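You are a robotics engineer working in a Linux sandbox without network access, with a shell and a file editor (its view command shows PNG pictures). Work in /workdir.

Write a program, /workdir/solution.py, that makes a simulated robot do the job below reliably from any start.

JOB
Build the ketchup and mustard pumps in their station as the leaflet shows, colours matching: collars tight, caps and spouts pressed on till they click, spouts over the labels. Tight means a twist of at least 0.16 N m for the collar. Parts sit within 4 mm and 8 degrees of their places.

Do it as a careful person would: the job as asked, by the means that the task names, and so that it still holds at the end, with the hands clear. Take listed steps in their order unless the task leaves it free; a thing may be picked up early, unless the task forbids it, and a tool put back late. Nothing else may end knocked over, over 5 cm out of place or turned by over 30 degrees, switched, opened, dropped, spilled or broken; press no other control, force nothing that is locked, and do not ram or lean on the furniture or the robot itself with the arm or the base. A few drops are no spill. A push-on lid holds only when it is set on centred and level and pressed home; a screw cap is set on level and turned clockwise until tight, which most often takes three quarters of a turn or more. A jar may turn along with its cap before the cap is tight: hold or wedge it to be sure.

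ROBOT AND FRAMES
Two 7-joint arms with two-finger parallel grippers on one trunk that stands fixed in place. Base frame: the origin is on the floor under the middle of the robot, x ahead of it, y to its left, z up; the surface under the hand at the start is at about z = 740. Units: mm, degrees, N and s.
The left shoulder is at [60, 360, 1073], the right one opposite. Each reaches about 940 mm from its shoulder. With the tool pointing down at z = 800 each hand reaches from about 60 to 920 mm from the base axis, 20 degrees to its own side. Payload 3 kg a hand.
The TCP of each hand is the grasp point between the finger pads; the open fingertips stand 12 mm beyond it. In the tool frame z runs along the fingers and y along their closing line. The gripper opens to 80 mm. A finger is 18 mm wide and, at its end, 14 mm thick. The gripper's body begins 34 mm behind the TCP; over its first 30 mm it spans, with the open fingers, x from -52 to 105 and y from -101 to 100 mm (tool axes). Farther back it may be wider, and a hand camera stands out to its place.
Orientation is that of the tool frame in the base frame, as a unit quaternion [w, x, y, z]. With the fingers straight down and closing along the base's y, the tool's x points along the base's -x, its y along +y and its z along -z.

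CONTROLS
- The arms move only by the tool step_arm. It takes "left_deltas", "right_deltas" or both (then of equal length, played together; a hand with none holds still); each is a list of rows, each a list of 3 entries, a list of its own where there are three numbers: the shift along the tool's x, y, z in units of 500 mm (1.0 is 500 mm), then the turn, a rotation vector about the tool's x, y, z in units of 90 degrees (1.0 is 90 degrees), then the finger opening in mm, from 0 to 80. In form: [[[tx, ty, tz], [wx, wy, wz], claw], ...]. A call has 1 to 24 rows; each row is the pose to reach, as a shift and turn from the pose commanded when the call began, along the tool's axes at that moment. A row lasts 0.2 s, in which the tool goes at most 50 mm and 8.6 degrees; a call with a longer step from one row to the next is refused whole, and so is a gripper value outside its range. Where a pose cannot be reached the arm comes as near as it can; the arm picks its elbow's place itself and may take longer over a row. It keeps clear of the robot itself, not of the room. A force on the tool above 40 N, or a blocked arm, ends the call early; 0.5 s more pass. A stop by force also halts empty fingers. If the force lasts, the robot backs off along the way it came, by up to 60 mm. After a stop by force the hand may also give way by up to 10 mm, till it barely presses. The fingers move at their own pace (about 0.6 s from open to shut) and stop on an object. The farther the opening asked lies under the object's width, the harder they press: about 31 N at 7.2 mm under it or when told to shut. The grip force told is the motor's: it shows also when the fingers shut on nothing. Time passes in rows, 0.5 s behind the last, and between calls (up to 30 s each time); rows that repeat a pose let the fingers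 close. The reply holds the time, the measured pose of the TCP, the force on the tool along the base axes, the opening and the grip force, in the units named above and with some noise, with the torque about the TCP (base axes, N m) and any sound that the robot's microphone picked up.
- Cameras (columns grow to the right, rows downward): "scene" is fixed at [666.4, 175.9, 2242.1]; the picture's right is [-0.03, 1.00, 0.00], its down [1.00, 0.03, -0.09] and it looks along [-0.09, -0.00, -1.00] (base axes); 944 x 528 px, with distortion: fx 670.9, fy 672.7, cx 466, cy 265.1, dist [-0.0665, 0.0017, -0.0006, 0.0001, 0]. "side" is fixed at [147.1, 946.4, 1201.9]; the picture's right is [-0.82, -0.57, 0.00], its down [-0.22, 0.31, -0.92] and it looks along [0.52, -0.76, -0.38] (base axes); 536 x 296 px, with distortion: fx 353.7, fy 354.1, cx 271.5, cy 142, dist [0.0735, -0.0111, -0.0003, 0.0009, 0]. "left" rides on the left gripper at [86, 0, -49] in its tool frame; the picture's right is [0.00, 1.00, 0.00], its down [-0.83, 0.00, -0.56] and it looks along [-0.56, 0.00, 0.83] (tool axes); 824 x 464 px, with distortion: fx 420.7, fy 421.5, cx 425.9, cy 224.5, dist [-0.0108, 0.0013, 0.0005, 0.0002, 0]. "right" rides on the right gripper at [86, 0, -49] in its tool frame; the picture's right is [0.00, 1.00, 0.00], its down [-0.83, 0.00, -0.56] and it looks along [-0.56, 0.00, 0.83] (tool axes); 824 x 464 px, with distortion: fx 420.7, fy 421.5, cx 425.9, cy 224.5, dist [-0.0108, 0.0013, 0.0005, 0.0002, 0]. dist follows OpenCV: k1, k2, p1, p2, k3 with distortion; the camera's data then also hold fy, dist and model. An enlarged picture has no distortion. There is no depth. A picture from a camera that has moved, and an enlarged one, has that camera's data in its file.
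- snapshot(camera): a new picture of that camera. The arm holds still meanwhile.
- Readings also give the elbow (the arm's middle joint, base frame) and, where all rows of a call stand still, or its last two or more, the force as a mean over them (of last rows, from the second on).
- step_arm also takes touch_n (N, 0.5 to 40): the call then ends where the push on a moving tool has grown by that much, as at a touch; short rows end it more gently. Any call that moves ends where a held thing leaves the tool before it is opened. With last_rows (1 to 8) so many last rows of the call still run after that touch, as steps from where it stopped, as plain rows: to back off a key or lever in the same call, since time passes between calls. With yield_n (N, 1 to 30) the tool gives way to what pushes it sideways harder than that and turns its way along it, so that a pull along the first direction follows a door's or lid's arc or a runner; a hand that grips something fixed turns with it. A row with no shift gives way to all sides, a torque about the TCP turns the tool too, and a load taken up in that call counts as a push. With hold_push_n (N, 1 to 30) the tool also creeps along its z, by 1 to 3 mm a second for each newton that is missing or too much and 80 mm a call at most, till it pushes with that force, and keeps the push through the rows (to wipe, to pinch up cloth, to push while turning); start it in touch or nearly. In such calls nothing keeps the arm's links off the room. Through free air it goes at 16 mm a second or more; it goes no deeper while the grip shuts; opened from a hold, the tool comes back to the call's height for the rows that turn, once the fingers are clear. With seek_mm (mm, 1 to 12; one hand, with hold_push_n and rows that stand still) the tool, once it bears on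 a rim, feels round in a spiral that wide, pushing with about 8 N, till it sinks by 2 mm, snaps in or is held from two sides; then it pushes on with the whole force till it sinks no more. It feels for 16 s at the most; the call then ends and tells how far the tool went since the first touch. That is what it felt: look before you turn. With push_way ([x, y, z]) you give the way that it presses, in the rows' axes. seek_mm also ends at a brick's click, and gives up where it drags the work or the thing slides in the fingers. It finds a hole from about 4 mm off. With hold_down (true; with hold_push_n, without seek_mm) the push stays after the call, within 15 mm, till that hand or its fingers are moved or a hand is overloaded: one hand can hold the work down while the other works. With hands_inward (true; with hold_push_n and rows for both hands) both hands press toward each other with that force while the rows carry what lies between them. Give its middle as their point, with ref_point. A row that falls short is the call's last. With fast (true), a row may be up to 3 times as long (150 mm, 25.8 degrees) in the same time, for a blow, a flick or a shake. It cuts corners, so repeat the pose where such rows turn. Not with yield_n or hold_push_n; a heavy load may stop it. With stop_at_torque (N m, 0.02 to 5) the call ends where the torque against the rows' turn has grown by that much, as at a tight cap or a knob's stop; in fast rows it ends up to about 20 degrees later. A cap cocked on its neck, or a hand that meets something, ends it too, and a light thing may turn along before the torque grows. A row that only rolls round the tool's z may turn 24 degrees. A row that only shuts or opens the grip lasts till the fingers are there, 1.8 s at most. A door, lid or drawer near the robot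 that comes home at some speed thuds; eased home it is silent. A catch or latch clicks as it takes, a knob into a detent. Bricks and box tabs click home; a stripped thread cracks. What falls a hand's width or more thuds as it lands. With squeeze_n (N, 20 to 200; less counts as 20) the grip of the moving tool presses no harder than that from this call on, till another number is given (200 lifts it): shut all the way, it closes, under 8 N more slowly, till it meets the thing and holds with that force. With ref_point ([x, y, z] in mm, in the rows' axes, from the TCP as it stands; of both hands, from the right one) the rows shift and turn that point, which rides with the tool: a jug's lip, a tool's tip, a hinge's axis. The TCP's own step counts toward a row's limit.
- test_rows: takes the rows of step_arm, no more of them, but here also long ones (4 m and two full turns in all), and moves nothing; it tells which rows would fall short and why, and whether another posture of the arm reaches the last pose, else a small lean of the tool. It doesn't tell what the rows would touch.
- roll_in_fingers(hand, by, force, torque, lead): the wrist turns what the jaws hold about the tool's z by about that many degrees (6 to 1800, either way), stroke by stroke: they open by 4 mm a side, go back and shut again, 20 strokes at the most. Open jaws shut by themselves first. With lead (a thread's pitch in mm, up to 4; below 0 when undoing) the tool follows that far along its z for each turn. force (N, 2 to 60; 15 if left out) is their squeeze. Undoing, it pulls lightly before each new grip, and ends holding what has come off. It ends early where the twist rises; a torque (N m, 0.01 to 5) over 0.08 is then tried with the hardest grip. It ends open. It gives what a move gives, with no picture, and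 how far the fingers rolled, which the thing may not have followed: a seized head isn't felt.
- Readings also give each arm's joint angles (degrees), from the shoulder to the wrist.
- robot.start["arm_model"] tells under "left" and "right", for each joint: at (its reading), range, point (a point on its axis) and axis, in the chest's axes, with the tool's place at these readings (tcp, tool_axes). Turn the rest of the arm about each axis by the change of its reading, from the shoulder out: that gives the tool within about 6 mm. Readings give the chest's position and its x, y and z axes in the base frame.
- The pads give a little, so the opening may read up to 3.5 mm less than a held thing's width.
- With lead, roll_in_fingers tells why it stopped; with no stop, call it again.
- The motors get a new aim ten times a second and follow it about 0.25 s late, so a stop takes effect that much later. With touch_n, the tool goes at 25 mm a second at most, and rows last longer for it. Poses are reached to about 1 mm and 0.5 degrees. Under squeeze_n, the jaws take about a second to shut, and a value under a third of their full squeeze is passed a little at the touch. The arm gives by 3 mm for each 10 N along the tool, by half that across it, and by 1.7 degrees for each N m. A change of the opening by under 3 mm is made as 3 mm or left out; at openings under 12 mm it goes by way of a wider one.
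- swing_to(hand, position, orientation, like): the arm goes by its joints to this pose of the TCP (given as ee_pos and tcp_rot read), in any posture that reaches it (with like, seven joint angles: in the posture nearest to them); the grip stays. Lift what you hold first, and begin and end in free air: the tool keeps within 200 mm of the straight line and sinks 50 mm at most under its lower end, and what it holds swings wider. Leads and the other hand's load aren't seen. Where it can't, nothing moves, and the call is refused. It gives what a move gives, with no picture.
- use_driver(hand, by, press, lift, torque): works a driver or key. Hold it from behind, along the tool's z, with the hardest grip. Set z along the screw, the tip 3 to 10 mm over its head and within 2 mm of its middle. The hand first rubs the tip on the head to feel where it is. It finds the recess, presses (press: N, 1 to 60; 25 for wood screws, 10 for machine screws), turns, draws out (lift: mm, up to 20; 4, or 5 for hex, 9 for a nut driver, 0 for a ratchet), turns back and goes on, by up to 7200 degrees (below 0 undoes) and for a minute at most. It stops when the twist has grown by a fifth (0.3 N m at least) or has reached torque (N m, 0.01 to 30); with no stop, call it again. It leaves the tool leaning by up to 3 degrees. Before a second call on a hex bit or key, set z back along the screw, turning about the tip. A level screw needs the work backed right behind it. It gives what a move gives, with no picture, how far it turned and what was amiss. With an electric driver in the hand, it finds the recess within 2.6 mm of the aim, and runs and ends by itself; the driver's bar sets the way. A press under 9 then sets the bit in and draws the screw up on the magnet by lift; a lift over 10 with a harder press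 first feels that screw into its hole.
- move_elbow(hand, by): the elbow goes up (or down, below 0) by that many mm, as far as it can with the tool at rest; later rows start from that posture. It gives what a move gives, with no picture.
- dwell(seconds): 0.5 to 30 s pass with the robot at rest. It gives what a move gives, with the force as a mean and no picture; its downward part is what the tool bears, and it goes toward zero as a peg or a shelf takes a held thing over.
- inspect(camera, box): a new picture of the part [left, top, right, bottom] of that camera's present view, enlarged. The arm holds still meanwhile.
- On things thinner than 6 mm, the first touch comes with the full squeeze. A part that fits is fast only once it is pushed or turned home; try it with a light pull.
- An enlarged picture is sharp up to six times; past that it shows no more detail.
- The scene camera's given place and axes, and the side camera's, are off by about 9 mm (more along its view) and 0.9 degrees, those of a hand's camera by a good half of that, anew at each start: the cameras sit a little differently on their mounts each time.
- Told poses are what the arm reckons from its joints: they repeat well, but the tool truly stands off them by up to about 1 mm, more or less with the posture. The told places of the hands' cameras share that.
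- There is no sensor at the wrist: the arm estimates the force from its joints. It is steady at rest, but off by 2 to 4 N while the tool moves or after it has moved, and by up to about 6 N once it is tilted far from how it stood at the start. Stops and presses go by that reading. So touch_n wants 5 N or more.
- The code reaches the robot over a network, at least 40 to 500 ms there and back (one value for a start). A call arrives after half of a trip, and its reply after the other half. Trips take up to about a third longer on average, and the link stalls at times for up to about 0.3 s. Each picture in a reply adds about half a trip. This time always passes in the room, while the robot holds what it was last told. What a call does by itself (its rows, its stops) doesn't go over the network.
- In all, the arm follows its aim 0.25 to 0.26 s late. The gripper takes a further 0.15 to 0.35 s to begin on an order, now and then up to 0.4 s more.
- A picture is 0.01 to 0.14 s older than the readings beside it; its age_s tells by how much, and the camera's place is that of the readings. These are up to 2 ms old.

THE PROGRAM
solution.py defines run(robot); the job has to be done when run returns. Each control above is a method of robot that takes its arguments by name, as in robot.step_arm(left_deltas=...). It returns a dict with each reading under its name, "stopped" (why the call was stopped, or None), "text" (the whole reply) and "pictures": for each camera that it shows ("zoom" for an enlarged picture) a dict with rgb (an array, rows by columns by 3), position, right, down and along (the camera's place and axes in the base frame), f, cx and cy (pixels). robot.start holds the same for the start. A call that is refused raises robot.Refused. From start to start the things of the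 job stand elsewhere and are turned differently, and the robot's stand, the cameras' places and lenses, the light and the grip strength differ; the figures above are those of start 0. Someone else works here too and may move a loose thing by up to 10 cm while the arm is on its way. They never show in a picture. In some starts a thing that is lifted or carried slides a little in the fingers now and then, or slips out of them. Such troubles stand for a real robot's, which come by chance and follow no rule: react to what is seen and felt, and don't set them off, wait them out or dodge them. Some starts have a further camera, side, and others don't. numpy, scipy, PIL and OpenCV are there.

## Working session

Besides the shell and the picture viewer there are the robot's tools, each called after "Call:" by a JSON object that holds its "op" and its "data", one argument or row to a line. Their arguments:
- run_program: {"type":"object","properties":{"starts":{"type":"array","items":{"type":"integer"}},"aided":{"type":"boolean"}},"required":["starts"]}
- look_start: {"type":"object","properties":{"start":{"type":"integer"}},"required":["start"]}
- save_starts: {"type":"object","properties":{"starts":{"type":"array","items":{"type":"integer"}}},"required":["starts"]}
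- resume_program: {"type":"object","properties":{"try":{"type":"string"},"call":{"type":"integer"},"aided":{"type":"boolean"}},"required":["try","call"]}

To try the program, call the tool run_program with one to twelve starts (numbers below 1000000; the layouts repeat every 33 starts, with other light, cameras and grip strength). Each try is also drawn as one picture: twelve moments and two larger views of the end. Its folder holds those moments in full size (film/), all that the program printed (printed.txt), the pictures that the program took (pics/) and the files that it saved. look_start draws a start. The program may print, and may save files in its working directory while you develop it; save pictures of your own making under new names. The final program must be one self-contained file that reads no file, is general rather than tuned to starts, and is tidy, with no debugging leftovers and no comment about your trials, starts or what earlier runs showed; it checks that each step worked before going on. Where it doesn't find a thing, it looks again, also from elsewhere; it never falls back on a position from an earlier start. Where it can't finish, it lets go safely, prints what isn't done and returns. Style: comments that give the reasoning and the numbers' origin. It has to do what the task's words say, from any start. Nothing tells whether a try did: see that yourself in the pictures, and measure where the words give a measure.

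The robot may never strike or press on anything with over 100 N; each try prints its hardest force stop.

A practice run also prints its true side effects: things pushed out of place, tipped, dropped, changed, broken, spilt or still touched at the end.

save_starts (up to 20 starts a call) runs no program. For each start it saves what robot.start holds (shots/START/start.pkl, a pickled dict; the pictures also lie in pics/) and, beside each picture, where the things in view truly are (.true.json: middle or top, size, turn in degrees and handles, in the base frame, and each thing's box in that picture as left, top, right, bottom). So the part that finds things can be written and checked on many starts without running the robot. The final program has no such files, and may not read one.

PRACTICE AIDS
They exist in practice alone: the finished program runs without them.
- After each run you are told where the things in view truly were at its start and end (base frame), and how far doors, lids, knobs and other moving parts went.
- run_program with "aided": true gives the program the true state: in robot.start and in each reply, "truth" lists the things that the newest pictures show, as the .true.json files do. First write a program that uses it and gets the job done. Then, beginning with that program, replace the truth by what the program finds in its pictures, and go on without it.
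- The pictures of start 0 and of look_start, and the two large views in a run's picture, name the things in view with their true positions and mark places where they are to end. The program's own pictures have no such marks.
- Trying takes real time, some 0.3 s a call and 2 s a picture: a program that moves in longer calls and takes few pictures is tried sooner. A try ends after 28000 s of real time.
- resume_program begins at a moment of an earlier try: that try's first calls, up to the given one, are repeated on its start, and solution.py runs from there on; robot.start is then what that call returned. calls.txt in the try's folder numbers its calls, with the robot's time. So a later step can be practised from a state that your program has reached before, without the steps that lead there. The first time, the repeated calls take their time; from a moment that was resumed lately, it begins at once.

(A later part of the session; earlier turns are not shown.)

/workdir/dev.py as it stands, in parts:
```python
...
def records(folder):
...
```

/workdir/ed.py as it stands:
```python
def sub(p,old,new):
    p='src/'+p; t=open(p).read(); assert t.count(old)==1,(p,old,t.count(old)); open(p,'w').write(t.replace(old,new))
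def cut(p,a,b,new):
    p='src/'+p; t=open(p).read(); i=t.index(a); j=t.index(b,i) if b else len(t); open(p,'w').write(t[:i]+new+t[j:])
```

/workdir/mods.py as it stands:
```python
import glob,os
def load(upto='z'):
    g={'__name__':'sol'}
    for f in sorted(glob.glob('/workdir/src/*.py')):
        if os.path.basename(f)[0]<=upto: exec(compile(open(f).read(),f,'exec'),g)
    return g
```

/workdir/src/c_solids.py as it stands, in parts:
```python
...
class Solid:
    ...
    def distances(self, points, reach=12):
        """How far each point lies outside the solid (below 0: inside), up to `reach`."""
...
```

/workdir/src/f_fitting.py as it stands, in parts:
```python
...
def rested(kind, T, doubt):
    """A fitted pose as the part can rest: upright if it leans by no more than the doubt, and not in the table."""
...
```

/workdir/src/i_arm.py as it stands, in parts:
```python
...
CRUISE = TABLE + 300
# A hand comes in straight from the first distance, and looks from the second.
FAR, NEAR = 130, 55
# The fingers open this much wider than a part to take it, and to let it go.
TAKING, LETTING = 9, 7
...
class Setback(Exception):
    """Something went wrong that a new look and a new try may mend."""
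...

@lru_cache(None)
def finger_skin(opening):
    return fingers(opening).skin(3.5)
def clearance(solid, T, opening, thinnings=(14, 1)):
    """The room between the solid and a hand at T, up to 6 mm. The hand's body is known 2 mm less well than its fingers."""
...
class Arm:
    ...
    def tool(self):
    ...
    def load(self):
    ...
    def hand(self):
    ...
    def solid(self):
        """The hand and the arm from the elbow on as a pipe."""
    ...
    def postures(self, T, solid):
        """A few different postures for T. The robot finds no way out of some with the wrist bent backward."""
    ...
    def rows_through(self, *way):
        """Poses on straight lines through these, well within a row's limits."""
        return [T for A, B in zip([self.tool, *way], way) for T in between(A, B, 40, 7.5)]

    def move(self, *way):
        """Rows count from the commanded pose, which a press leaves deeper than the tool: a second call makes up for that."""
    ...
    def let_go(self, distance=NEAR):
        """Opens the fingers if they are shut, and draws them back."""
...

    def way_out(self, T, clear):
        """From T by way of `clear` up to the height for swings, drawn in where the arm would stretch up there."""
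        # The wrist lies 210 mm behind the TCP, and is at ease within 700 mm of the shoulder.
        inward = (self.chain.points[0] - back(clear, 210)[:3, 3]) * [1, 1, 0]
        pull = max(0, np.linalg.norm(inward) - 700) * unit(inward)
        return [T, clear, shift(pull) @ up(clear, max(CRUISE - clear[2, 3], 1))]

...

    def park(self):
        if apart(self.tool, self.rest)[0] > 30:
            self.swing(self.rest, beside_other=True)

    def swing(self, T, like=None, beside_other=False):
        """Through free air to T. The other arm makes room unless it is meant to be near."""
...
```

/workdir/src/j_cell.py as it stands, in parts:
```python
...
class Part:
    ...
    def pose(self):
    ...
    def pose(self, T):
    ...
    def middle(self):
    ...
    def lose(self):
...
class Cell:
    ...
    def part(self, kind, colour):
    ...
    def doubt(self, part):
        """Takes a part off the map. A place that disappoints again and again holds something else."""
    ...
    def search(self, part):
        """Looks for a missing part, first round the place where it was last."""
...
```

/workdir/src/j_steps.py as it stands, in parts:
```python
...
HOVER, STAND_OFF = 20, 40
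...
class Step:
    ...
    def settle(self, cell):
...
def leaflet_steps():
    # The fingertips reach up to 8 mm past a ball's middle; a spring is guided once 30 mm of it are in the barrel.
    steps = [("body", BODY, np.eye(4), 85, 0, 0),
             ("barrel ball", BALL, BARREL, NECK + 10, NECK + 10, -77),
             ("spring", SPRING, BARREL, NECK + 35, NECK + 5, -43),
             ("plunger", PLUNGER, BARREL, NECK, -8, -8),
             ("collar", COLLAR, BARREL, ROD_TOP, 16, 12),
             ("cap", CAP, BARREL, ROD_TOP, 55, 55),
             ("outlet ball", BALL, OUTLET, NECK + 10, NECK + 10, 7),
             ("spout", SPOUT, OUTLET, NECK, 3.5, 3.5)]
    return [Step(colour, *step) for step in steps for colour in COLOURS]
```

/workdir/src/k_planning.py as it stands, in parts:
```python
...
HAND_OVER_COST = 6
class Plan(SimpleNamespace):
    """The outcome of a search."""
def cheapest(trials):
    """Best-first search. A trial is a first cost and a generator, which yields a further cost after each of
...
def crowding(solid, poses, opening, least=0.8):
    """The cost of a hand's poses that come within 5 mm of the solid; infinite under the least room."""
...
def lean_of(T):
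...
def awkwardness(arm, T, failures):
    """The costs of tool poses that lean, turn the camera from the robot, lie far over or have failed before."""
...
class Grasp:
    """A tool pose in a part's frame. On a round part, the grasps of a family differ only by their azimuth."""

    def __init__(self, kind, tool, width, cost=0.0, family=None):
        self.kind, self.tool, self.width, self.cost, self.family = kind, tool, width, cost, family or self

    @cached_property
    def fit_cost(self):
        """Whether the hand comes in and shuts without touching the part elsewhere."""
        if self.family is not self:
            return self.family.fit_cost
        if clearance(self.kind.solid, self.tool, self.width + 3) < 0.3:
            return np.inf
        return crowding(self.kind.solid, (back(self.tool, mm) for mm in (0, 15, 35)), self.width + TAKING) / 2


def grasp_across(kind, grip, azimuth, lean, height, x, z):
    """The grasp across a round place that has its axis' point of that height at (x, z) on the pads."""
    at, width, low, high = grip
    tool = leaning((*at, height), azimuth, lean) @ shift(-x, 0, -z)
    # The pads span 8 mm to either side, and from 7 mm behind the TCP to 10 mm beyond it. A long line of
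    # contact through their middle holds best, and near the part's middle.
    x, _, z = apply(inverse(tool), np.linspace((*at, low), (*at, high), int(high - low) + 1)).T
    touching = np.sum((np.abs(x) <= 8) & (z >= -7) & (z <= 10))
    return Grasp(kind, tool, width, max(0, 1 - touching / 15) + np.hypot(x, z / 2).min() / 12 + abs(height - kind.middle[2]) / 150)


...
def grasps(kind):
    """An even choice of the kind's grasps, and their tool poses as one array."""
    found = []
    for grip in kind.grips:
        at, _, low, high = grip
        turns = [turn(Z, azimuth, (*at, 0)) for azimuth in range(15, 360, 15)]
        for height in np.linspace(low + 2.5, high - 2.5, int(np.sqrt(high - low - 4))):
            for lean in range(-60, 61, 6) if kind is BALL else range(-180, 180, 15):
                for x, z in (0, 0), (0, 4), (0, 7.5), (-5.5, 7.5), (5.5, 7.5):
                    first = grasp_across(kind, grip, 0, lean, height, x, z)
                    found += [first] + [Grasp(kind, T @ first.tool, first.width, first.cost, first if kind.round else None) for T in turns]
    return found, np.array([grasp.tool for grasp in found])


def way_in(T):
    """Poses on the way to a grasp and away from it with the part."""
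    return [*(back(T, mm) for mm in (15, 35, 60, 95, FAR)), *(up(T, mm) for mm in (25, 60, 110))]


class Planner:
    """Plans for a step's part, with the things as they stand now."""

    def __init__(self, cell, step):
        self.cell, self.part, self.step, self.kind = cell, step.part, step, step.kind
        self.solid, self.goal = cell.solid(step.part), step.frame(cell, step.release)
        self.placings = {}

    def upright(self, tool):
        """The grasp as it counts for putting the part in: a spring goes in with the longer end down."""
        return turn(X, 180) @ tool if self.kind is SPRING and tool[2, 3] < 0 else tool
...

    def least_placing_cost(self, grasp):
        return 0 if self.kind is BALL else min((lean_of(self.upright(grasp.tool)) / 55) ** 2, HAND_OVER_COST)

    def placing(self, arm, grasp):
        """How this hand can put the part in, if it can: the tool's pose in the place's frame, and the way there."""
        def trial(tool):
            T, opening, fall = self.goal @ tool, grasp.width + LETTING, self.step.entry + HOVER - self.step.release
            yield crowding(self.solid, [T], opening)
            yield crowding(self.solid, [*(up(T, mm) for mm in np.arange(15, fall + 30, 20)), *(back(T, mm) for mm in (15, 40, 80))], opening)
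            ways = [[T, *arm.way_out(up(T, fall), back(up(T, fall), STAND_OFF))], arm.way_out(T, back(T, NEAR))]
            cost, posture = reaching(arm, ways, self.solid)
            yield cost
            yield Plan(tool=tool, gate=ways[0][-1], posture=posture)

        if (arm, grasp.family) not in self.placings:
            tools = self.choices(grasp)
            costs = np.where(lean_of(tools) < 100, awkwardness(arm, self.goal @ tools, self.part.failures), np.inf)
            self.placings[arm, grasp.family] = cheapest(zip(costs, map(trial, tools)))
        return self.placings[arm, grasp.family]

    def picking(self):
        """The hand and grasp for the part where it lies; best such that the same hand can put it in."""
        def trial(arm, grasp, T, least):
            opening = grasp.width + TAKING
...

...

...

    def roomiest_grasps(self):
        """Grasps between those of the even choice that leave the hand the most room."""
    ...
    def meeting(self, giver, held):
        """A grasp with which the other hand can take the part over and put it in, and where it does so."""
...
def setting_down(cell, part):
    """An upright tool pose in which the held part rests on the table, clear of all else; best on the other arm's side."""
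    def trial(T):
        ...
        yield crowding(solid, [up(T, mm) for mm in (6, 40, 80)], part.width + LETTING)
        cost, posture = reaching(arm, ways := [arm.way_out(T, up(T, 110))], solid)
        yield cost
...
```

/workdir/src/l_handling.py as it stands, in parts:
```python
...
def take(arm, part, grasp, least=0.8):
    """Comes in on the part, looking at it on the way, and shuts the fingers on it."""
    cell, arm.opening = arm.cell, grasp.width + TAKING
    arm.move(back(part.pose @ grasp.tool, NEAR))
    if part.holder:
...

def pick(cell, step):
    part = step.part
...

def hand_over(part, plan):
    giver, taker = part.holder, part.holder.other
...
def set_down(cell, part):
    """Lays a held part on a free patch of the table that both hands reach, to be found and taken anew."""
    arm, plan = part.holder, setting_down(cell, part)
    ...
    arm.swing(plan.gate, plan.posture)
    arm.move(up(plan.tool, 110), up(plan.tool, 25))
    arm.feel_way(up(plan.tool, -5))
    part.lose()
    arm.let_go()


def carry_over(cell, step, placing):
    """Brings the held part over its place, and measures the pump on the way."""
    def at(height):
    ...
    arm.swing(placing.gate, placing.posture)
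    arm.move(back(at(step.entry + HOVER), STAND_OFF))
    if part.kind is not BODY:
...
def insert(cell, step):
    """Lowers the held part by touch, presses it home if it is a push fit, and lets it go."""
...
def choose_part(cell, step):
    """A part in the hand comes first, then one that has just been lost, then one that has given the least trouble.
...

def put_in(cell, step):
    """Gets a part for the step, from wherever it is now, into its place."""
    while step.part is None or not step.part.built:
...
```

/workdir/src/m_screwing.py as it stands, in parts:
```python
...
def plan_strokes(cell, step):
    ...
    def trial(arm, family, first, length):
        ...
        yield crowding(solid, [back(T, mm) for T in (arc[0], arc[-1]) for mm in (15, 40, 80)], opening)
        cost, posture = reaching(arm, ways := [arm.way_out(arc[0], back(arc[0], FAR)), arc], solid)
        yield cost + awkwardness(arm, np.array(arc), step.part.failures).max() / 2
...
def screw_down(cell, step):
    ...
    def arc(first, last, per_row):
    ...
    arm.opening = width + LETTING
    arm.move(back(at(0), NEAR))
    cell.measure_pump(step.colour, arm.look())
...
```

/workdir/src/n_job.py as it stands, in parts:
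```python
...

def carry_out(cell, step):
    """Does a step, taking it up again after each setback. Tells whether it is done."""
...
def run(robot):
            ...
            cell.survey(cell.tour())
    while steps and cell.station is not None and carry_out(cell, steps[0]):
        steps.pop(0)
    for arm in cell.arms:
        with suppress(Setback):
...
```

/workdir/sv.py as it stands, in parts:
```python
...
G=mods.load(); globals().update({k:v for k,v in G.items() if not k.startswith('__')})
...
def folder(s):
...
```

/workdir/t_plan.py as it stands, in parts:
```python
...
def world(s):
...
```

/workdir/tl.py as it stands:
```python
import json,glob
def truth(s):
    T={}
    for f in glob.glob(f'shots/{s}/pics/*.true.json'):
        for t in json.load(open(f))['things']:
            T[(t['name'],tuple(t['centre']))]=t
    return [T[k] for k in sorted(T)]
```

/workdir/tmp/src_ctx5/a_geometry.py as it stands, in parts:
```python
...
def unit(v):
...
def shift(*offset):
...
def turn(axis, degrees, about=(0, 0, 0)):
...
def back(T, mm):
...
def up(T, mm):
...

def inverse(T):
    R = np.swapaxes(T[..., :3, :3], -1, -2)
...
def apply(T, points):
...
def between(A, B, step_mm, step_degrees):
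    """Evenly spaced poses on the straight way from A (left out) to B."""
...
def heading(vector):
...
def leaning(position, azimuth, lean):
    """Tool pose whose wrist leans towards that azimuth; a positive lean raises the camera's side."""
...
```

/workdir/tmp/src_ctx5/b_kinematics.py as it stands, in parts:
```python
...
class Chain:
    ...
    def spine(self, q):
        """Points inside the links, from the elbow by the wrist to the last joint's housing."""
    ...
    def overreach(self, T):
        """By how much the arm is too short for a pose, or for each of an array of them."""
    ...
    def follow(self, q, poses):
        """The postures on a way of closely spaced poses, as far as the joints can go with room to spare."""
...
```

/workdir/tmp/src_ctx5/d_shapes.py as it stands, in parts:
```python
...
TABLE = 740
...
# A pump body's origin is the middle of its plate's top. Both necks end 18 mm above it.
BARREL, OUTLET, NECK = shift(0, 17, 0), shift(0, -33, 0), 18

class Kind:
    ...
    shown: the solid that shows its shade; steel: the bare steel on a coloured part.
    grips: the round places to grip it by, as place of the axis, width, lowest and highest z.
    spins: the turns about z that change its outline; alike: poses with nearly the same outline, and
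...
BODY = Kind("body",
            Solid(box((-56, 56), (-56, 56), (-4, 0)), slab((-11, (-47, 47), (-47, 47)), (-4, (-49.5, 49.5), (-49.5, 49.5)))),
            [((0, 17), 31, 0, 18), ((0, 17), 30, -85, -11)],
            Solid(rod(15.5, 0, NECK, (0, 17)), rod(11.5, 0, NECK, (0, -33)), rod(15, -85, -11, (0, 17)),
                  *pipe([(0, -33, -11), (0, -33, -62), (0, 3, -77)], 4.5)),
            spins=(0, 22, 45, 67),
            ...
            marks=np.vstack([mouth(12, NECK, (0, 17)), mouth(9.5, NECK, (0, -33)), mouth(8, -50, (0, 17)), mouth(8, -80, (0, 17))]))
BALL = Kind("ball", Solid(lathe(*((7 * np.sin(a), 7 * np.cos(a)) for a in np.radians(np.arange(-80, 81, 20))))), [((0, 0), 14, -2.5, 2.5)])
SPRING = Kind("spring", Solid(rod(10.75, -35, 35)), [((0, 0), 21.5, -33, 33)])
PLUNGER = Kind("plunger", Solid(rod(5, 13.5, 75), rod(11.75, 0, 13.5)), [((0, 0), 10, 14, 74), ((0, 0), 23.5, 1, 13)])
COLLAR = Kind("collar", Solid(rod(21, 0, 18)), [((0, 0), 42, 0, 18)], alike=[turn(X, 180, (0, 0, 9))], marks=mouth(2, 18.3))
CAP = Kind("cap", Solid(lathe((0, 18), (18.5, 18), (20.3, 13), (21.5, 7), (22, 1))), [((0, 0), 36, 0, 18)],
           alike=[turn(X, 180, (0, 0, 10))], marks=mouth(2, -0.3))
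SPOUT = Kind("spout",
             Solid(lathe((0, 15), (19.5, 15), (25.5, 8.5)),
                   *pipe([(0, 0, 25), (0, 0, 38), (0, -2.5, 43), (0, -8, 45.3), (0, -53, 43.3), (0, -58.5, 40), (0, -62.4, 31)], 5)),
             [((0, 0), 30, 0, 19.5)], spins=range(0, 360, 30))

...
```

View /workdir/tmp/m.png

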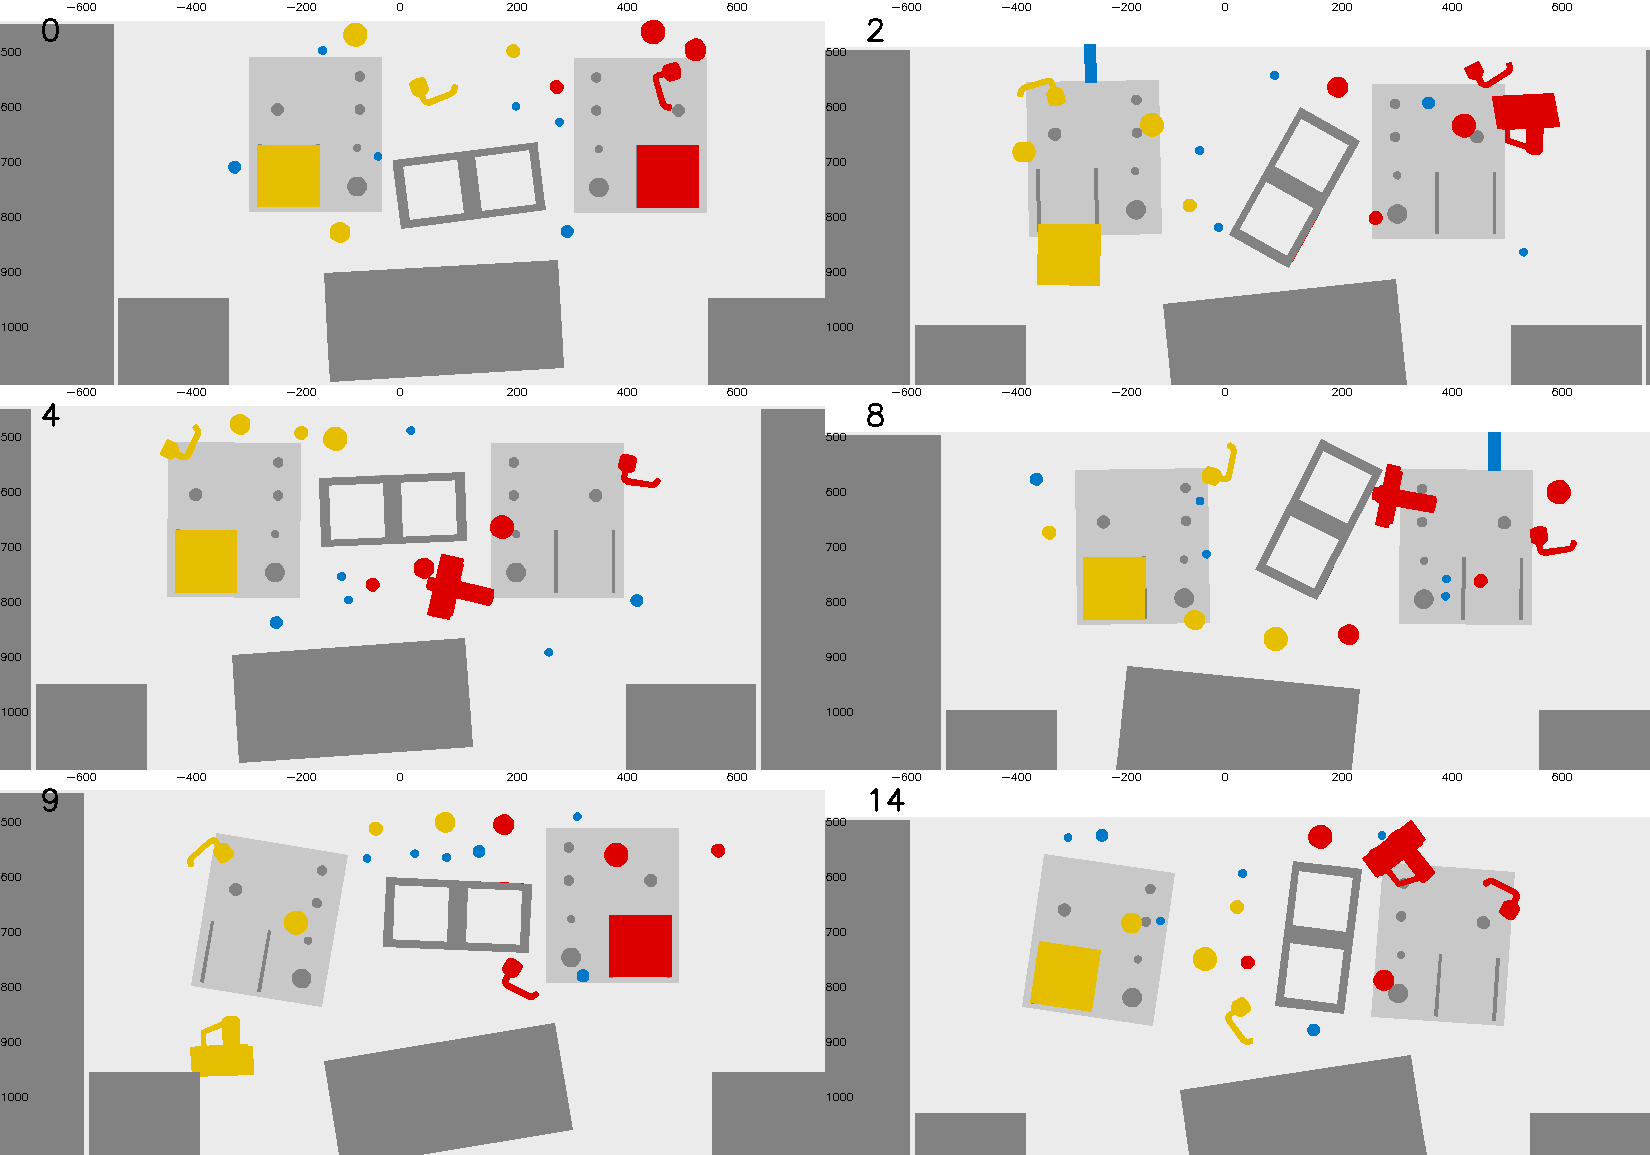

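```bash
cd /workdir && cat > tmp/dbg.py <<'E'
import sys; sys.path.insert(0,'.')
from sv import *
from t_plan import world
import collections
def upto(s,n,build=True):
    cell=world(s)
    for k,step in enumerate(leaflet_steps()):
        step.part=choose_part(cell,step)
        if k==n: return cell,step
        if build: step.settle(cell)
        else: step.settle(cell) if step.kind is BODY else (setattr(step.part,'built',True),setattr(step.part,'place',shift(0,0,0)))
def traced(trials):
    C=collections.Counter(); depth[0]+=1; d=depth[0]
    def wrap_(tr):
        for i,o in enumerate(tr):
            if not isinstance(o,Plan) and not o<np.inf: C[i]+=1
            yield o
    L=[(c,wrap_(t)) for c,t in trials]; r=cheap0(L); depth[0]-=1
    if d<=show[0]: print('  '*d,'trials',len(L),'finite',sum(c<np.inf for c,_ in L),'fails by stage',dict(C),'->',r and round(r.cost,1))
    return r
depth=[0]; show=[1]; cheap0=G['cheapest']; G['cheapest']=traced
if __name__=='__main__':
  for a in sys.argv[1:]:
    s,n=map(int,a.split(':')); cell,step=upto(s,n); print(a,step.name,step.part.middle); P=Planner(cell,step); plan=P.picking()
    if plan:
        print(' pick',plan.arm.side,'rel',lean_of(plan.grasp.tool),plan.grasp.tool[:3,3],'abs',lean_of(step.part.pose@plan.grasp.tool)); P.placings={}
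        for arm in cell.arms: print(' placing',arm.side); P.placing(arm,plan.grasp)
        print(' meeting'); P.meeting(plan.arm,plan.grasp); print(' placeable',len(P.placeable))
E
python tmp/dbg.py 0:11 2:1 2:13 > tmp/o1 & python tmp/dbg.py 4:10 8:9 9:14 > tmp/o2; wait; cat tmp/o1 tmp/o2
```

```text
0:11 yellow pump's cap [ 822.8 -101.8  751. ]
   trials 3120 finite 584 fails by stage {0: 573} -> 12.5
 pick right rel 14.999999999999996 [ 0.   0.  15.5] abs 14.999999999999945
 placing left
   trials 24 finite 24 fails by stage {} -> 0.1
 placing right
   trials 24 finite 0 fails by stage {} -> None
 meeting
   trials 0 finite 0 fails by stage {} -> None
 placeable 2520
2:1 yellow pump's body [ 863.2 -276.2  828.2]
   trials 24784 finite 3626 fails by stage {0: 3525, 3: 5} -> 12.6
 pick right rel 29.999999999999993 [ 0.  18.  18.2] abs 16.221462166963864
 placing left
   trials 1 finite 1 fails by stage {} -> 0.4
 placing right
   trials 1 finite 0 fails by stage {} -> None
 meeting
   trials 50 finite 50 fails by stage {0: 50} -> None
 placeable 983
2:13 yellow pump's outlet ball [813.5  -4.7 747. ]
   trials 1296 finite 242 fails by stage {0: 237} -> 13.6
 pick right rel 36.0 [-0.  -0.   9.3] abs 36.0
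 placing left
   trials 120 finite 120 fails by stage {0: 22} -> 0.1
 placing right
   trials 120 finite 26 fails by stage {0: 26} -> None
 meeting
   trials 312 finite 312 fails by stage {0: 312} -> None
 placeable 2016
4:10 red pump's cap [733.2  50.9 752.1]
   trials 3600 finite 2204 fails by stage {0: 2191, 3: 13} -> None
   trials 240 finite 180 fails by stage {0: 32, 3: 148} -> None
8:9 yellow pump's collar [861.7  99.6 749.4]
   trials 3504 finite 386 fails by stage {0: 373, 3: 11, 2: 2} -> None
   trials 240 finite 60 fails by stage {3: 60} -> None
9:14 red pump's spout [761.5 210.4 757. ]
   trials 1812 finite 628 fails by stage {0: 628} -> None
   trials 240 finite 120 fails by stage {0: 120} -> None
```

```bash
cd /workdir && cat > tmp/dbg2.py <<'E'
import sys; sys.path.insert(0,'.'); sys.path.insert(0,'tmp')
from dbg import *
r0=G['reaching']; n=[0]
def reaching(arm,ways,solid):
    r=r0(arm,ways,solid)
    if r[1] is None and abs(ways[0][0][2,3]-760)<30 and n[0]<40:
        n[0]+=1; T=ways[0][0]; Q=arm.chain.postures(T); P=arm.postures(T,solid)
        f=[[(len(arm.chain.follow(q,ps:=[T for A,B in zip(w,w[1:]) for T in between(A,B,60,20)])),len(ps)) for w in ways] for q in P]
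        if n[0]%3==1: print(arm.side,'z',T[:3,2]*100,'x',T[:3,0]*100,'over',arm.chain.overreach(np.concatenate(ways)),'ik',len(Q),'spine',max([solid.distances(arm.chain.spine(q),80).min() for q in Q[:40]]+[0]).__round__(),f,np.degrees(P[0]).round() if P else '')
    return r
G['reaching']=reaching
for a in sys.argv[1:]:
    n[0]=0; s,k=map(int,a.split(':')); cell,step=upto(s,k); print(a,cell.arms[0].chain.length); Planner(cell,step).picking()
E
python tmp/dbg2.py 4:10 > tmp/o1 & python tmp/dbg2.py 8:9 > tmp/o2; wait; cat tmp/o1 tmp/o2; python -c "
import tl
for t in tl.truth(2):
    if 'body' in t['name']: print(t)"
```

```text
4:10 719.4031808177438
left z [-25.7  -2.8 -96.6] x [ 96.   10.3 -25.9] over [ -6.8  17.  -75.   -6.8 -13.2 -75.1] ik 11 spine 80 [[(1, 7), (6, 6)]] [   4.   82.   47.   44.  -41.   80. -140.]
left z [-25.7  -2.8 -96.6] x [ 96.   10.3 -25.9] over [ -7.7  17.3 -75.   -7.7 -13.  -75.1] ik 11 spine 80 [[(1, 7), (6, 6)]] [   4.   80.   46.   45.  -40.   80. -140.]
left z [-25.7  -2.8 -96.6] x [ 96.   10.3 -25.9] over [ -2.9  21.9 -75.   -2.9  -8.4 -75.1] ik 9 spine 80 [[(0, 7), (6, 6)], [(0, 7), (6, 6)]] [  12.   77.   27.   41.  -20.   78. -146.]
left z [-25.6   4.  -96.6] x [ 95.4 -14.9 -25.9] over [ -2.1  26.1 -74.   -2.1  -7.1 -74. ] ik 10 spine 80 [[(0, 7), (6, 6)]] [   3.   90.   68.   36.  -65.   91. -152.]
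left z [-24.1  -9.3 -96.6] x [ 90.1  34.8 -25.9] over [-16.4   3.3 -76.5 -16.4 -22.3 -76.7] ik 13 spine 80 [[(2, 7), (6, 6)], [(2, 7), (6, 6)], [(2, 7), (6, 6)]] [   3.   75.   37.   53.  -27.   72. -128.]
   trials 3600 finite 2204 fails by stage {0: 2191, 3: 13} -> None
left z [-25.9  -8.9 -96.2] x [ 90.9  31.3 -27.4] over [ -8.6  13.  -76.   -8.6 -15.  -76.2] ik 11 spine 80 [[(1, 7), (6, 6)], [(1, 7), (6, 6)], [(1, 7), (6, 6)]] [  13.   73.   19.   47.   -9.   73. -137.]
left z [-26.6 -12.3 -95.6] x [ 86.7  40.2 -29.3] over [-10.1  10.9 -76.5 -10.1 -16.7 -76.8] ik 12 spine 80 [[(2, 7), (6, 6)], [(2, 7), (6, 6)], [(2, 7), (6, 6)]] [  14.   72.   15.   49.   -2.   72. -134.]
left z [-25.6  -8.6 -96.3] x [ 91.3  30.7 -27. ] over [ -9.3  12.3 -76.   -9.3 -15.4 -76.2] ik 11 spine 80 [[(1, 7), (6, 6)], [(1, 7), (6, 6)], [(1, 7), (6, 6)]] [  12.   73.   20.   48.  -10.   73. -137.]
left z [-25.6  -7.3 -96.4] x [ 92.7  26.4 -26.6] over [ -7.9  14.4 -75.8  -7.9 -13.9 -76. ] ik 11 spine 80 [[(1, 7), (6, 6)], [(1, 7), (6, 6)]] [  10.   75.   27.   46.  -18.   75. -137.]
left z [-26.9  -5.7 -96.2] x [ 94.1  20.  -27.5] over [ -3.6  21.  -75.2  -3.6  -9.5 -75.4] ik 10 spine 80 [[(1, 7), (6, 6)], [(0, 7), (6, 6)]] [  14.   76.   20.   42.  -11.   77. -143.]
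left z [-27.4 -11.7 -95.5] x [ 87.8  37.5 -29.8] over [ -7.8  14.7 -76.2  -7.8 -14.1 -76.5] ik 11 spine 80 [[(1, 7), (6, 6)], [(1, 7), (6, 6)], [(1, 7), (6, 6)]] [  16.   73.   10.   47.    2.   74. -137.]
left z [-23.9  -4.9 -97. ] x [ 95.   19.6 -24.4] over [ -8.4  12.7 -75.8  -8.4 -14.4 -75.9] ik 11 spine 80 [[(1, 7), (6, 6)], [(1, 7), (6, 6)], [(1, 7), (6, 6)]] [   9.   75.   28.   47.  -21.   74. -140.]
left z [-24.7 -11.5 -96.2] x [ 87.2  40.6 -27.2] over [-13.7   5.5 -76.8 -13.7 -20.  -77. ] ik 13 spine 80 [[(2, 7), (6, 6)], [(2, 7), (6, 6)], [(2, 7), (6, 6)]] [  11.   71.   21.   51.  -10.   70. -131.]
left z [-25.1  -7.9 -96.5] x [ 92.   29.  -26.4] over [ -9.2  12.2 -76.   -9.2 -15.2 -76.2] ik 12 spine 80 [[(1, 7), (6, 6)], [(1, 7), (6, 6)], [(1, 7), (6, 6)]] [  11.   73.   23.   48.  -13.   73. -137.]
   trials 240 finite 180 fails by stage {0: 32, 3: 148} -> None
8:9 719.4031808177438
left z [ 22.2 -13.2 -96.6] x [ 83.  -49.4  25.9] over [ -0.6 -45.5 -84.1  -0.6 -12.5 -84.1] ik 8 spine 51 [] 
left z [ 22.2 -13.2 -96.6] x [ 83.  -49.4  25.9] over [ -5.4 -50.6 -84.1  -5.4 -17.6 -84.1] ik 9 spine 54 [] 
left z [ 24.9  -7.  -96.6] x [ 93.  -26.2  25.9] over [ -0.1 -46.7 -84.   -0.1 -12.7 -84. ] ik 10 spine 43 [] 
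left z [ 24.9  -7.  -96.6] x [ 93.  -26.2  25.9] over [ -5.4 -52.8 -84.   -5.4 -18.7 -84. ] ik 12 spine 44 [] 
   trials 3504 finite 386 fails by stage {0: 373, 3: 11, 2: 2} -> None
left z [ 32.8  -6.6 -94.2] x [ 92.4 -18.5  33.5] over [ -9.1 -66.7 -84.3  -9.1 -23.1 -84.3] ik 14 spine 44 [] 
left z [ 33.8  -6.3 -93.9] x [ 92.3 -17.2  34.4] over [-10.5 -69.6 -84.4 -10.5 -24.8 -84.3] ik 14 spine 41 [] 
left z [ 31.3 -17.4 -93.4] x [ 81.6 -45.4  35.8] over [-12.  -72.3 -84.4 -12.  -26.3 -84.4] ik 11 spine 53 [] 
left z [ 36.9  -2.4 -92.9] x [92.7 -6.  37. ] over [-12.8 -74.4 -84.5 -12.8 -27.6 -84.5] ik 14 spine 35 [] 
left z [ 33.2   2.4 -94.3] x [94.1  6.8 33.3] over [ -4.7 -58.2 -84.7  -4.7 -18.3 -84.7] ik 12 spine 33 [] 
left z [ 31.5  -4.7 -94.8] x [ 93.7 -14.1  31.9] over [ -5.4 -60.3 -84.3  -5.4 -19.1 -84.3] ik 12 spine 40 [] 
left z [ 34.   -1.  -94.1] x [94.  -2.7 34. ] over [ -6.4 -62.8 -84.5  -6.4 -20.4 -84.5] ik 12 spine 35 [] 
left z [ 33.5  -3.  -94.2] x [93.8 -8.4 33.6] over [ -6.6 -63.6 -84.5  -6.6 -20.7 -84.4] ik 13 spine 39 [] 
left z [ 33.6  -3.3 -94.1] x [93.7 -9.3 33.8] over [ -7.1 -64.2 -84.4  -7.1 -21.  -84.4] ik 12 spine 36 [] 
left z [ 34.3  -1.5 -93.9] x [93.8 -4.2 34.3] over [ -7.  -64.5 -84.5  -7.  -21.3 -84.5] ik 13 spine 37 [] 
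   trials 240 finite 60 fails by stage {3: 60} -> None
{'name': 'pump body', 'centre': [630.0, 553.0, 780.0], 'size': [112.0, 112.0, 103.0], 'yaw': 10.0, 'tilt': 61, 'foot_top_z': [701.0, 858.0], 'box': [818, 81, 860, 200]}
{'name': 'pump body', 'centre': [856.0, -277.0, 797.0], 'size': [112.0, 112.0, 103.0], 'yaw': -90.0, 'tilt': 14, 'foot_top_z': [733.0, 862.0], 'box': [-7, 313, 107, 404]}
```

```bash
cd /workdir && python - <<'E'
from ed import *
# grips with frames
sub('d_shapes.py','grips: the round places to grip it by, as place of the axis, width, lowest and highest z.','grips: the round places to grip it by, each as a frame on its axis, width, lowest and highest z.')
sub('d_shapes.py','[((0, 17), 31, 0, 18), ((0, 17), 30, -85, -11)]','[(BARREL, 31, 0, 18), (BARREL, 30, -85, -11)]')
t=open('src/d_shapes.py').read().replace('((0, 0), 14,','(AXIS, 14,').replace('((0, 0), 21.5','(AXIS, 21.5').replace('((0, 0), 10,','(AXIS, 10,').replace('((0, 0), 23.5','(AXIS, 23.5').replace('((0, 0), 42','(AXIS, 42').replace('((0, 0), 36','(AXIS, 36')
t=t.replace('[((0, 0), 30, 0, 19.5)]','[(AXIS, 30, 0, 19.5), (shift(0, -8, 45.3) @ turn(X, 92.5), 10, 0, 45)]').replace('BARREL, OUTLET, NECK = shift(0, 17, 0)','AXIS, BARREL, OUTLET, NECK = np.eye(4), shift(0, 17, 0)')
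open('src/d_shapes.py','w').write(t)
sub('j_steps.py','("body", BODY, np.eye(4), 85','("body", BODY, AXIS, 85')
cut('k_planning.py','    at, width, low, high = grip','@lru_cache(None)\ndef grasps','''    frame, width, low, high = grip
    tool = leaning((0, 0, height), azimuth, lean) @ shift(-x, 0, -z)
    # The pads span 8 mm to either side, and from 7 mm behind the TCP to 10 mm beyond it. A long line of
    # contact through their middle holds best, and near the part's middle.
    x, _, z = apply(inverse(tool), np.arange(low, high + 0.1)[:, None] * Z).T
    touching = np.sum((np.abs(x) <= 8) & (z >= -7) & (z <= 10))
    lever = np.linalg.norm(apply(frame, height * Z) - kind.middle)
    return Grasp(kind, frame @ tool, width, max(0, 1 - touching / 15) + np.hypot(x, z / 2).min() / 12 + lever / 150)


''')
sub('k_planning.py','''        at, _, low, high = grip
        turns = [turn(Z, azimuth, (*at, 0)) for azimuth in range(15, 360, 15)]
''','''        frame, _, low, high = grip
        turns = [frame @ turn(Z, azimuth) @ inverse(frame) for azimuth in range(15, 360, 15)]
''')
sub('k_planning.py','''    return [*(back(T, mm) for mm in (15, 35, 60, 95, FAR)), *(up(T, mm) for mm in (25, 60, 110))]
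''','''    return [*(back(T, mm) for mm in (15, 35, NEAR)), *(up(P, mm) for mm in (25, 55, 90, 130) for P in (T, back(T, NEAR)))]
''')
cut('k_planning.py','    def least_placing_cost','    def placing(self','''    def least_placing_cost(self, grasp):
        # Held by its tube, a spout would tip between the pads when it is pressed on.
        if self.kind is SPOUT and grasp.width != SPOUT.grips[0][1]:
            return HAND_OVER_COST
        return 0 if self.kind is BALL else min((lean_of(self.upright(grasp.tool)) / 55) ** 2, HAND_OVER_COST)

''')
sub('k_planning.py','''            costs = np.where(lean_of(tools) < 100, awkwardness''','''            # A hand from below would have to reach through the station.
            costs = np.where(self.least_placing_cost(grasp) < 3.3, awkwardness''')
cut('k_planning.py','    def picking(self)','    @cached_property\n    def placeable','''    def onward_costs(self, arm, grasp):
        """What it takes to put the part in from this grasp: a low estimate, and then two ever dearer corrections."""
        yield self.least_placing_cost(grasp)
        placing = self.placing(arm, grasp)
        yield min(placing.cost if placing else np.inf, HAND_OVER_COST) - self.least_placing_cost(grasp)
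        yield 0 if placing or self.meeting(arm, grasp) else HAND_OVER_COST

''')
sub('k_planning.py','''class Planner:
    """Plans for a step's part, with the things as they stand now."""
''','''def roomiest_grasps(cell, part):
    """Grasps between those of the even choice that leave the hand the most room."""
    def shortage(numbers, grip, arm):
        grasp = grasp_across(kind, grip, *numbers)
        T, opening = part.pose @ grasp.tool, grasp.width + TAKING
        room = min(clearance(solid, P, opening, (3,)) for P in (T, back(T, 30), up(T, 40)))
        fingertips = solid.distances(apply(T, finger_skin(opening))).min()
        return (max(0, 1 - fingertips) + max(0, 1 - clearance(kind.solid, grasp.tool, opening, (3,))) - room
                + max(0, arm.chain.overreach(T) + 6) / 2)

    kind, solid, found = part.kind, cell.solid(part), []
    for arm, grip in product(cell.arms, kind.grips):
        bounds = [(-180, 180), (-180, 180), (grip[2] + 2.5, grip[3] - 2.499), (-6, 6), (0, 8)]
        best = differential_evolution(shortage, bounds, args=(grip, arm), popsize=12, maxiter=50, tol=0, polish=False, seed=len(part.letdowns))
        found += [grasp_across(kind, grip, *numbers) for numbers in best.population]
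    return found, np.array([grasp.tool for grasp in found])


def picking(cell, part, onward_costs=lambda arm, grasp: cycle([0]), tight=True):
    """The hand and grasp for a part where it lies."""
    def trial(arm, grasp, T, least, onward):
        opening = grasp.width + TAKING
        # The ground's height is well known: it is enough to miss it.
        yield np.inf if clearance(solid, T, opening) < least else crowding(solid, [up(T, 4)], opening, least) + grasp.fit_cost
        yield next(onward)
        yield crowding(solid, way_in(T), opening, least)
        cost, posture = reaching(arm, ways := [arm.way_out(T, back(T, NEAR)), arm.way_out(T)], solid)
        yield cost
        yield next(onward)
        yield Plan(arm=arm, grasp=grasp, gate=ways[0][-1], posture=posture, least=least)

    def trials(choice, tools, least):
        # Most grasps fail plainly, with the hand from below or a fingertip in the table.
        tools = part.pose @ tools
        tips = tools[:, 2, 3] + 12 * tools[:, 2, 2] - 9 * np.abs(tools[:, 2, 0]) - 23 * np.abs(tools[:, 2, 1])
        possible = np.flatnonzero((lean_of(tools) < 80) & (tips > TABLE + least))
        for arm in cell.arms:
            for k, cost in zip(possible, awkwardness(arm, tools[possible], part.failures)):
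                if cost < np.inf:
                    onward = onward_costs(arm, choice[k])
                    yield cost + choice[k].cost + next(onward), trial(arm, choice[k], tools[k], least, onward)

    solid = cell.solid(part)
    plan = cheapest(trials(*grasps(part.kind), 0.8))
    # In a tight corner the 2 mm that clearance() keeps round the hand's body are given up: it comes in by touch.
    return cheapest(trials(*roomiest_grasps(cell, part), -2)) if plan is None and tight else plan


class Planner:
    """Plans how a step's part gets from a hand into its place, with the things as they stand now."""
''')
sub('k_planning.py','ways := [arm.way_out(T, up(T, 110))], solid)','ways := [arm.way_out(T)], solid)')
sub('k_planning.py','[[T, *arm.way_out(up(T, fall), back(up(T, fall), STAND_OFF))], arm.way_out(T, back(T, NEAR))]','[arm.way_out(T, up(T, fall), back(up(T, fall), STAND_OFF)), arm.way_out(T, back(T, NEAR))]')
cut('i_arm.py','    def way_out(self','    def park(self','''    def way_out(self, *way):
        """The way, continued straight up past the pumps and on to the height for swings. There it is drawn in if the
        arm would stretch: the wrist lies 210 mm behind the TCP, and is at ease within 700 mm of the shoulder."""
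        inward = (self.chain.points[0] - back(way[-1], 210)[:3, 3]) * [1, 1, 0]
        pull = max(0, np.linalg.norm(inward) - 700) * unit(inward)
        return [*way, raised(way[-1], CRUISE - 70), shift(pull) @ raised(way[-1], CRUISE)]

    def rise(self):
        if self.tool[2, 3] < CRUISE - 30:
            self.move(*self.way_out(self.tool)[1:])

    def descend(self, T):
        self.move(raised(T, CRUISE - 70), T)

''')
sub('a_geometry.py','''def inverse(T):''','''def raised(T, z):
    return up(T, max(0, z - T[2, 3]))


def inverse(T):''')
sub('i_arm.py','''        return [T for A, B in zip([self.tool, *way], way) for T in between(A, B, 40, 7.5)]''','''        return [T for A, B in zip([self.tool, *way], way) for T in between(A, B, 40, 7.5)]''')
sub('i_arm.py','# A hand comes in straight from the first distance, and looks from the second.\nFAR, NEAR = 130, 55','# A hand comes in along its fingers from this far: on a thing at rest, and on one in the other hand.\nNEAR, FAR = 55, 130')
sub('l_handling.py','    arm.move(back(part.pose @ grasp.tool, NEAR))','    arm.descend(back(part.pose @ grasp.tool, NEAR))')
sub('l_handling.py','    arm.move(up(plan.tool, 110), up(plan.tool, 25))','    arm.descend(up(plan.tool, 25))')
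sub('l_handling.py','    arm.move(back(at(step.entry + HOVER), STAND_OFF))','    arm.descend(back(at(step.entry + HOVER), STAND_OFF))')
sub('m_screwing.py','    arm.move(back(at(0), NEAR))','    arm.descend(back(at(0), NEAR))')
sub('m_screwing.py','back(arc[0], FAR)','back(arc[0], NEAR)')
cut('l_handling.py','def pick(cell','def hand_over','''def pick(cell, part, plan):
    if plan is None:
        cell.doubt(part)
        raise Setback(f"no hand gets at the {part}")
    log("PICK", part, plan.arm.side, "cost", round(plan.cost, 1), "lean", round(lean_of(part.pose @ plan.grasp.tool)), "rel", round(lean_of(plan.grasp.tool)), plan.grasp.tool[:3, 3], plan.grasp.width, plan.least)
    plan.arm.swing(plan.gate, plan.posture)
    take(plan.arm, part, plan.grasp, plan.least)


def fetch(cell, step):
    pick(cell, step.part, picking(cell, step.part, Planner(cell, step).onward_costs))
    step.dropped = False


''')
t=open('src/l_handling.py').read().replace('pick(cell, step)','fetch(cell, step)'); open('src/l_handling.py','w').write(t)
sub('n_job.py','''def carry_out(cell, step):''','''def hemmed_in(cell):
    """The parts that no hand will get at with ease when their turn comes, as the pumps grow in the way."""
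    places, found = [part.place for part in cell.parts], []
    for step in leaflet_steps():
        step.part = choose_part(cell, step)
        if step.kind is not BODY and step.part.pose is not None and picking(cell, step.part, tight=False) is None:
            found.append(step.part)
        step.settle(cell)
    for part, place in zip(cell.parts, places):
        part.place, part.built = place, False
    return found


def clear_away(cell, parts):
    """Lays those of the parts on free patches that can be got at now, and takes them off the list."""
    for part in list(parts):
        plan = not part.built and part.pose is not None and picking(cell, part)
        if plan:
            parts.remove(part)
            pick(cell, part, plan)
            set_down(cell, part)


def carry_out(cell, step, hemmed):''')
sub('n_job.py','''            put_in(cell, step)
''','''            clear_away(cell, hemmed)
            put_in(cell, step)
''')
sub('n_job.py','''    while steps and cell.station is not None and carry_out(cell, steps[0]):
        steps.pop(0)
''','''    if cell.station is not None:
        hemmed = hemmed_in(cell)
        while steps and carry_out(cell, steps[0], hemmed):
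            steps.pop(0)
''')
E
sed -n '/^def carry_out/,/^def run/p' src/n_job.py
```

```text
def carry_out(cell, step, hemmed):
    """Does a step, taking it up again after each setback. Tells whether it is done."""
    for _ in range(TRIES):
        try:
            if cell.station_in_doubt:
                cell.search_station()
            clear_away(cell, hemmed)
            put_in(cell, step)
            if step.kind is COLLAR:
                screw_down(cell, step)
            elif step.kind in (CAP, SPOUT):
                press_home(cell, step)
            return True
        except Setback as setback:
            print(f"{step.name}: {setback}")
            withdraw(cell)
    return False


def run(robot):
```

```bash
cd /workdir && python - <<'E'
from ed import *
sub('l_handling.py','''    part.lose()
    arm.let_go()


def carry_over''','''    part.lose()
    arm.let_go()
    cell.search(part)


def carry_over''')
sub('l_handling.py','to be found and taken anew."""','and finds out how it lies there."""')
cut('n_job.py','def clear_away','def carry_out','''def clear_away(cell, step, hemmed):
    """Lays the hemmed-in parts on free patches, as soon as they can be got at."""
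    for part in cell.parts:
        if part is step.part or part.built:
            continue
        if part in hemmed and part.pose is not None and (plan := picking(cell, part)):
            hemmed.remove(part)
            pick(cell, part, plan)
        if part.holder:
            set_down(cell, part)
        elif part.last_seen is not None:
            cell.search(part)


''')
sub('n_job.py','clear_away(cell, hemmed)','clear_away(cell, step, hemmed)')
sub('l_handling.py','''    step.dropped = False
''','''    step.dropped = False
''')
E
cat > t_plan.py <<'E'
from sv import *
st=dev.records(folder(0))[0][2]
def world(s):
    cell=Cell(SimpleNamespace(start=st)); room,cell.station,P,cell.low,cell.high=pickle.load(open(f'tmp/world{s}.pkl','rb')); cell.room=Solid(*room)
    for p,T in zip(cell.parts,P): p.pose=None if T is None else rested(p.kind,T@turn(Z,heading(T[2])+90) if p.kind.round else T,8)
    return cell
def fake_down(cell,part,plan):
    T0=part.pose; part.holder,part.place,part.width=plan.arm,inverse(plan.grasp.tool),plan.grasp.width
    d=setting_down(cell,part); part.holder=None
    if d is None: part.place=T0; return ' NOROOM'
    T=d.tool@inverse(plan.grasp.tool)
    if part.kind is BODY and T0[2,2]>.9: T=T@turn(X,56,(0,0,-40))
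    else: T=shift(T[:3,3]-T0[:3,3])@turn(Z,heading(d.tool[:3,1])-heading((T0@plan.grasp.tool)[:3,1]),T0[:3,3])@T0
    part.place=up(T,TABLE-apply(T,part.kind.skin)[:,2].min()); return f'>down{d.tool[:2,3].round()}c{d.cost:.1f}'
if __name__=='__main__':
  for s in map(int,sys.argv[1:]):
    cell=world(s); t=time.time(); hem=hemmed_in(cell); out=[f'hem {[str(p) for p in hem]} t{time.time()-t:.0f}']
    for step in leaflet_steps():
        for part in list(hem):
            if not part.built and (plan:=picking(cell,part)): hem.remove(part); out.append(f'CLEAR {part} before {step.name} {plan.arm.side[0]}{"!"*(plan.least<0)}'+fake_down(cell,part,plan))
        part=step.part=choose_part(cell,step); t=time.time(); txt=part.kind.name[:3]; odd=False
        for _ in range(3):
            P=Planner(cell,step); plan=picking(cell,part,P.onward_costs)
            if plan is None: txt+=f' NONE{part.pose[:3,3].round()}'; odd=True; break
            a,g=plan.arm,plan.grasp; pl=P.placing(a,g); txt+=f' {a.side[0]}{lean_of(part.pose@g.tool):.0f}'+'!'*(plan.least<0)+'t'*(part.kind is SPOUT and g.width==10)
            if not pl and (m:=P.meeting(a,g)): txt+='>H'; pl=P.placing(a.other,m.grasp)
            odd|=plan.least<0 or plan.cost>2.5 and not (part.kind in(SPOUT,SPRING) and 6<plan.cost<7)
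            if pl: txt+=f'>{lean_of(pl.gate):.0f} c{plan.cost:.1f}'; break
            txt+=fake_down(cell,part,plan); odd=True
        else: txt+=' STUCK'
        if time.time()-t>8: txt+=f' t{time.time()-t:.0f}'; odd=True
        out+=[txt]*odd; step.settle(cell)
    print(s,' | '.join(out),flush=True)
E
time (python t_plan.py 0 2 4 9 7 12 1 3 5 6 > tmp/o1 2>&1 & python t_plan.py 8 14 23 10 11 13 16 17 22 > tmp/o2 2>&1; wait; cat tmp/o1 tmp/o2)
```

```text
Traceback (most recent call last):
  File "/workdir/t_plan.py", line 32, in <module>
    out+=[txt]*odd; step.settle(cell)
         ~~~~~^~~~
TypeError: can't multiply sequence by non-int of type 'numpy.bool'
Traceback (most recent call last):
  File "/workdir/t_plan.py", line 32, in <module>
    out+=[txt]*odd; step.settle(cell)
         ~~~~~^~~~
TypeError: can't multiply sequence by non-int of type 'numpy.bool'
real	0m56.597s
user	0m59.985s
sys	0m0.465s
```

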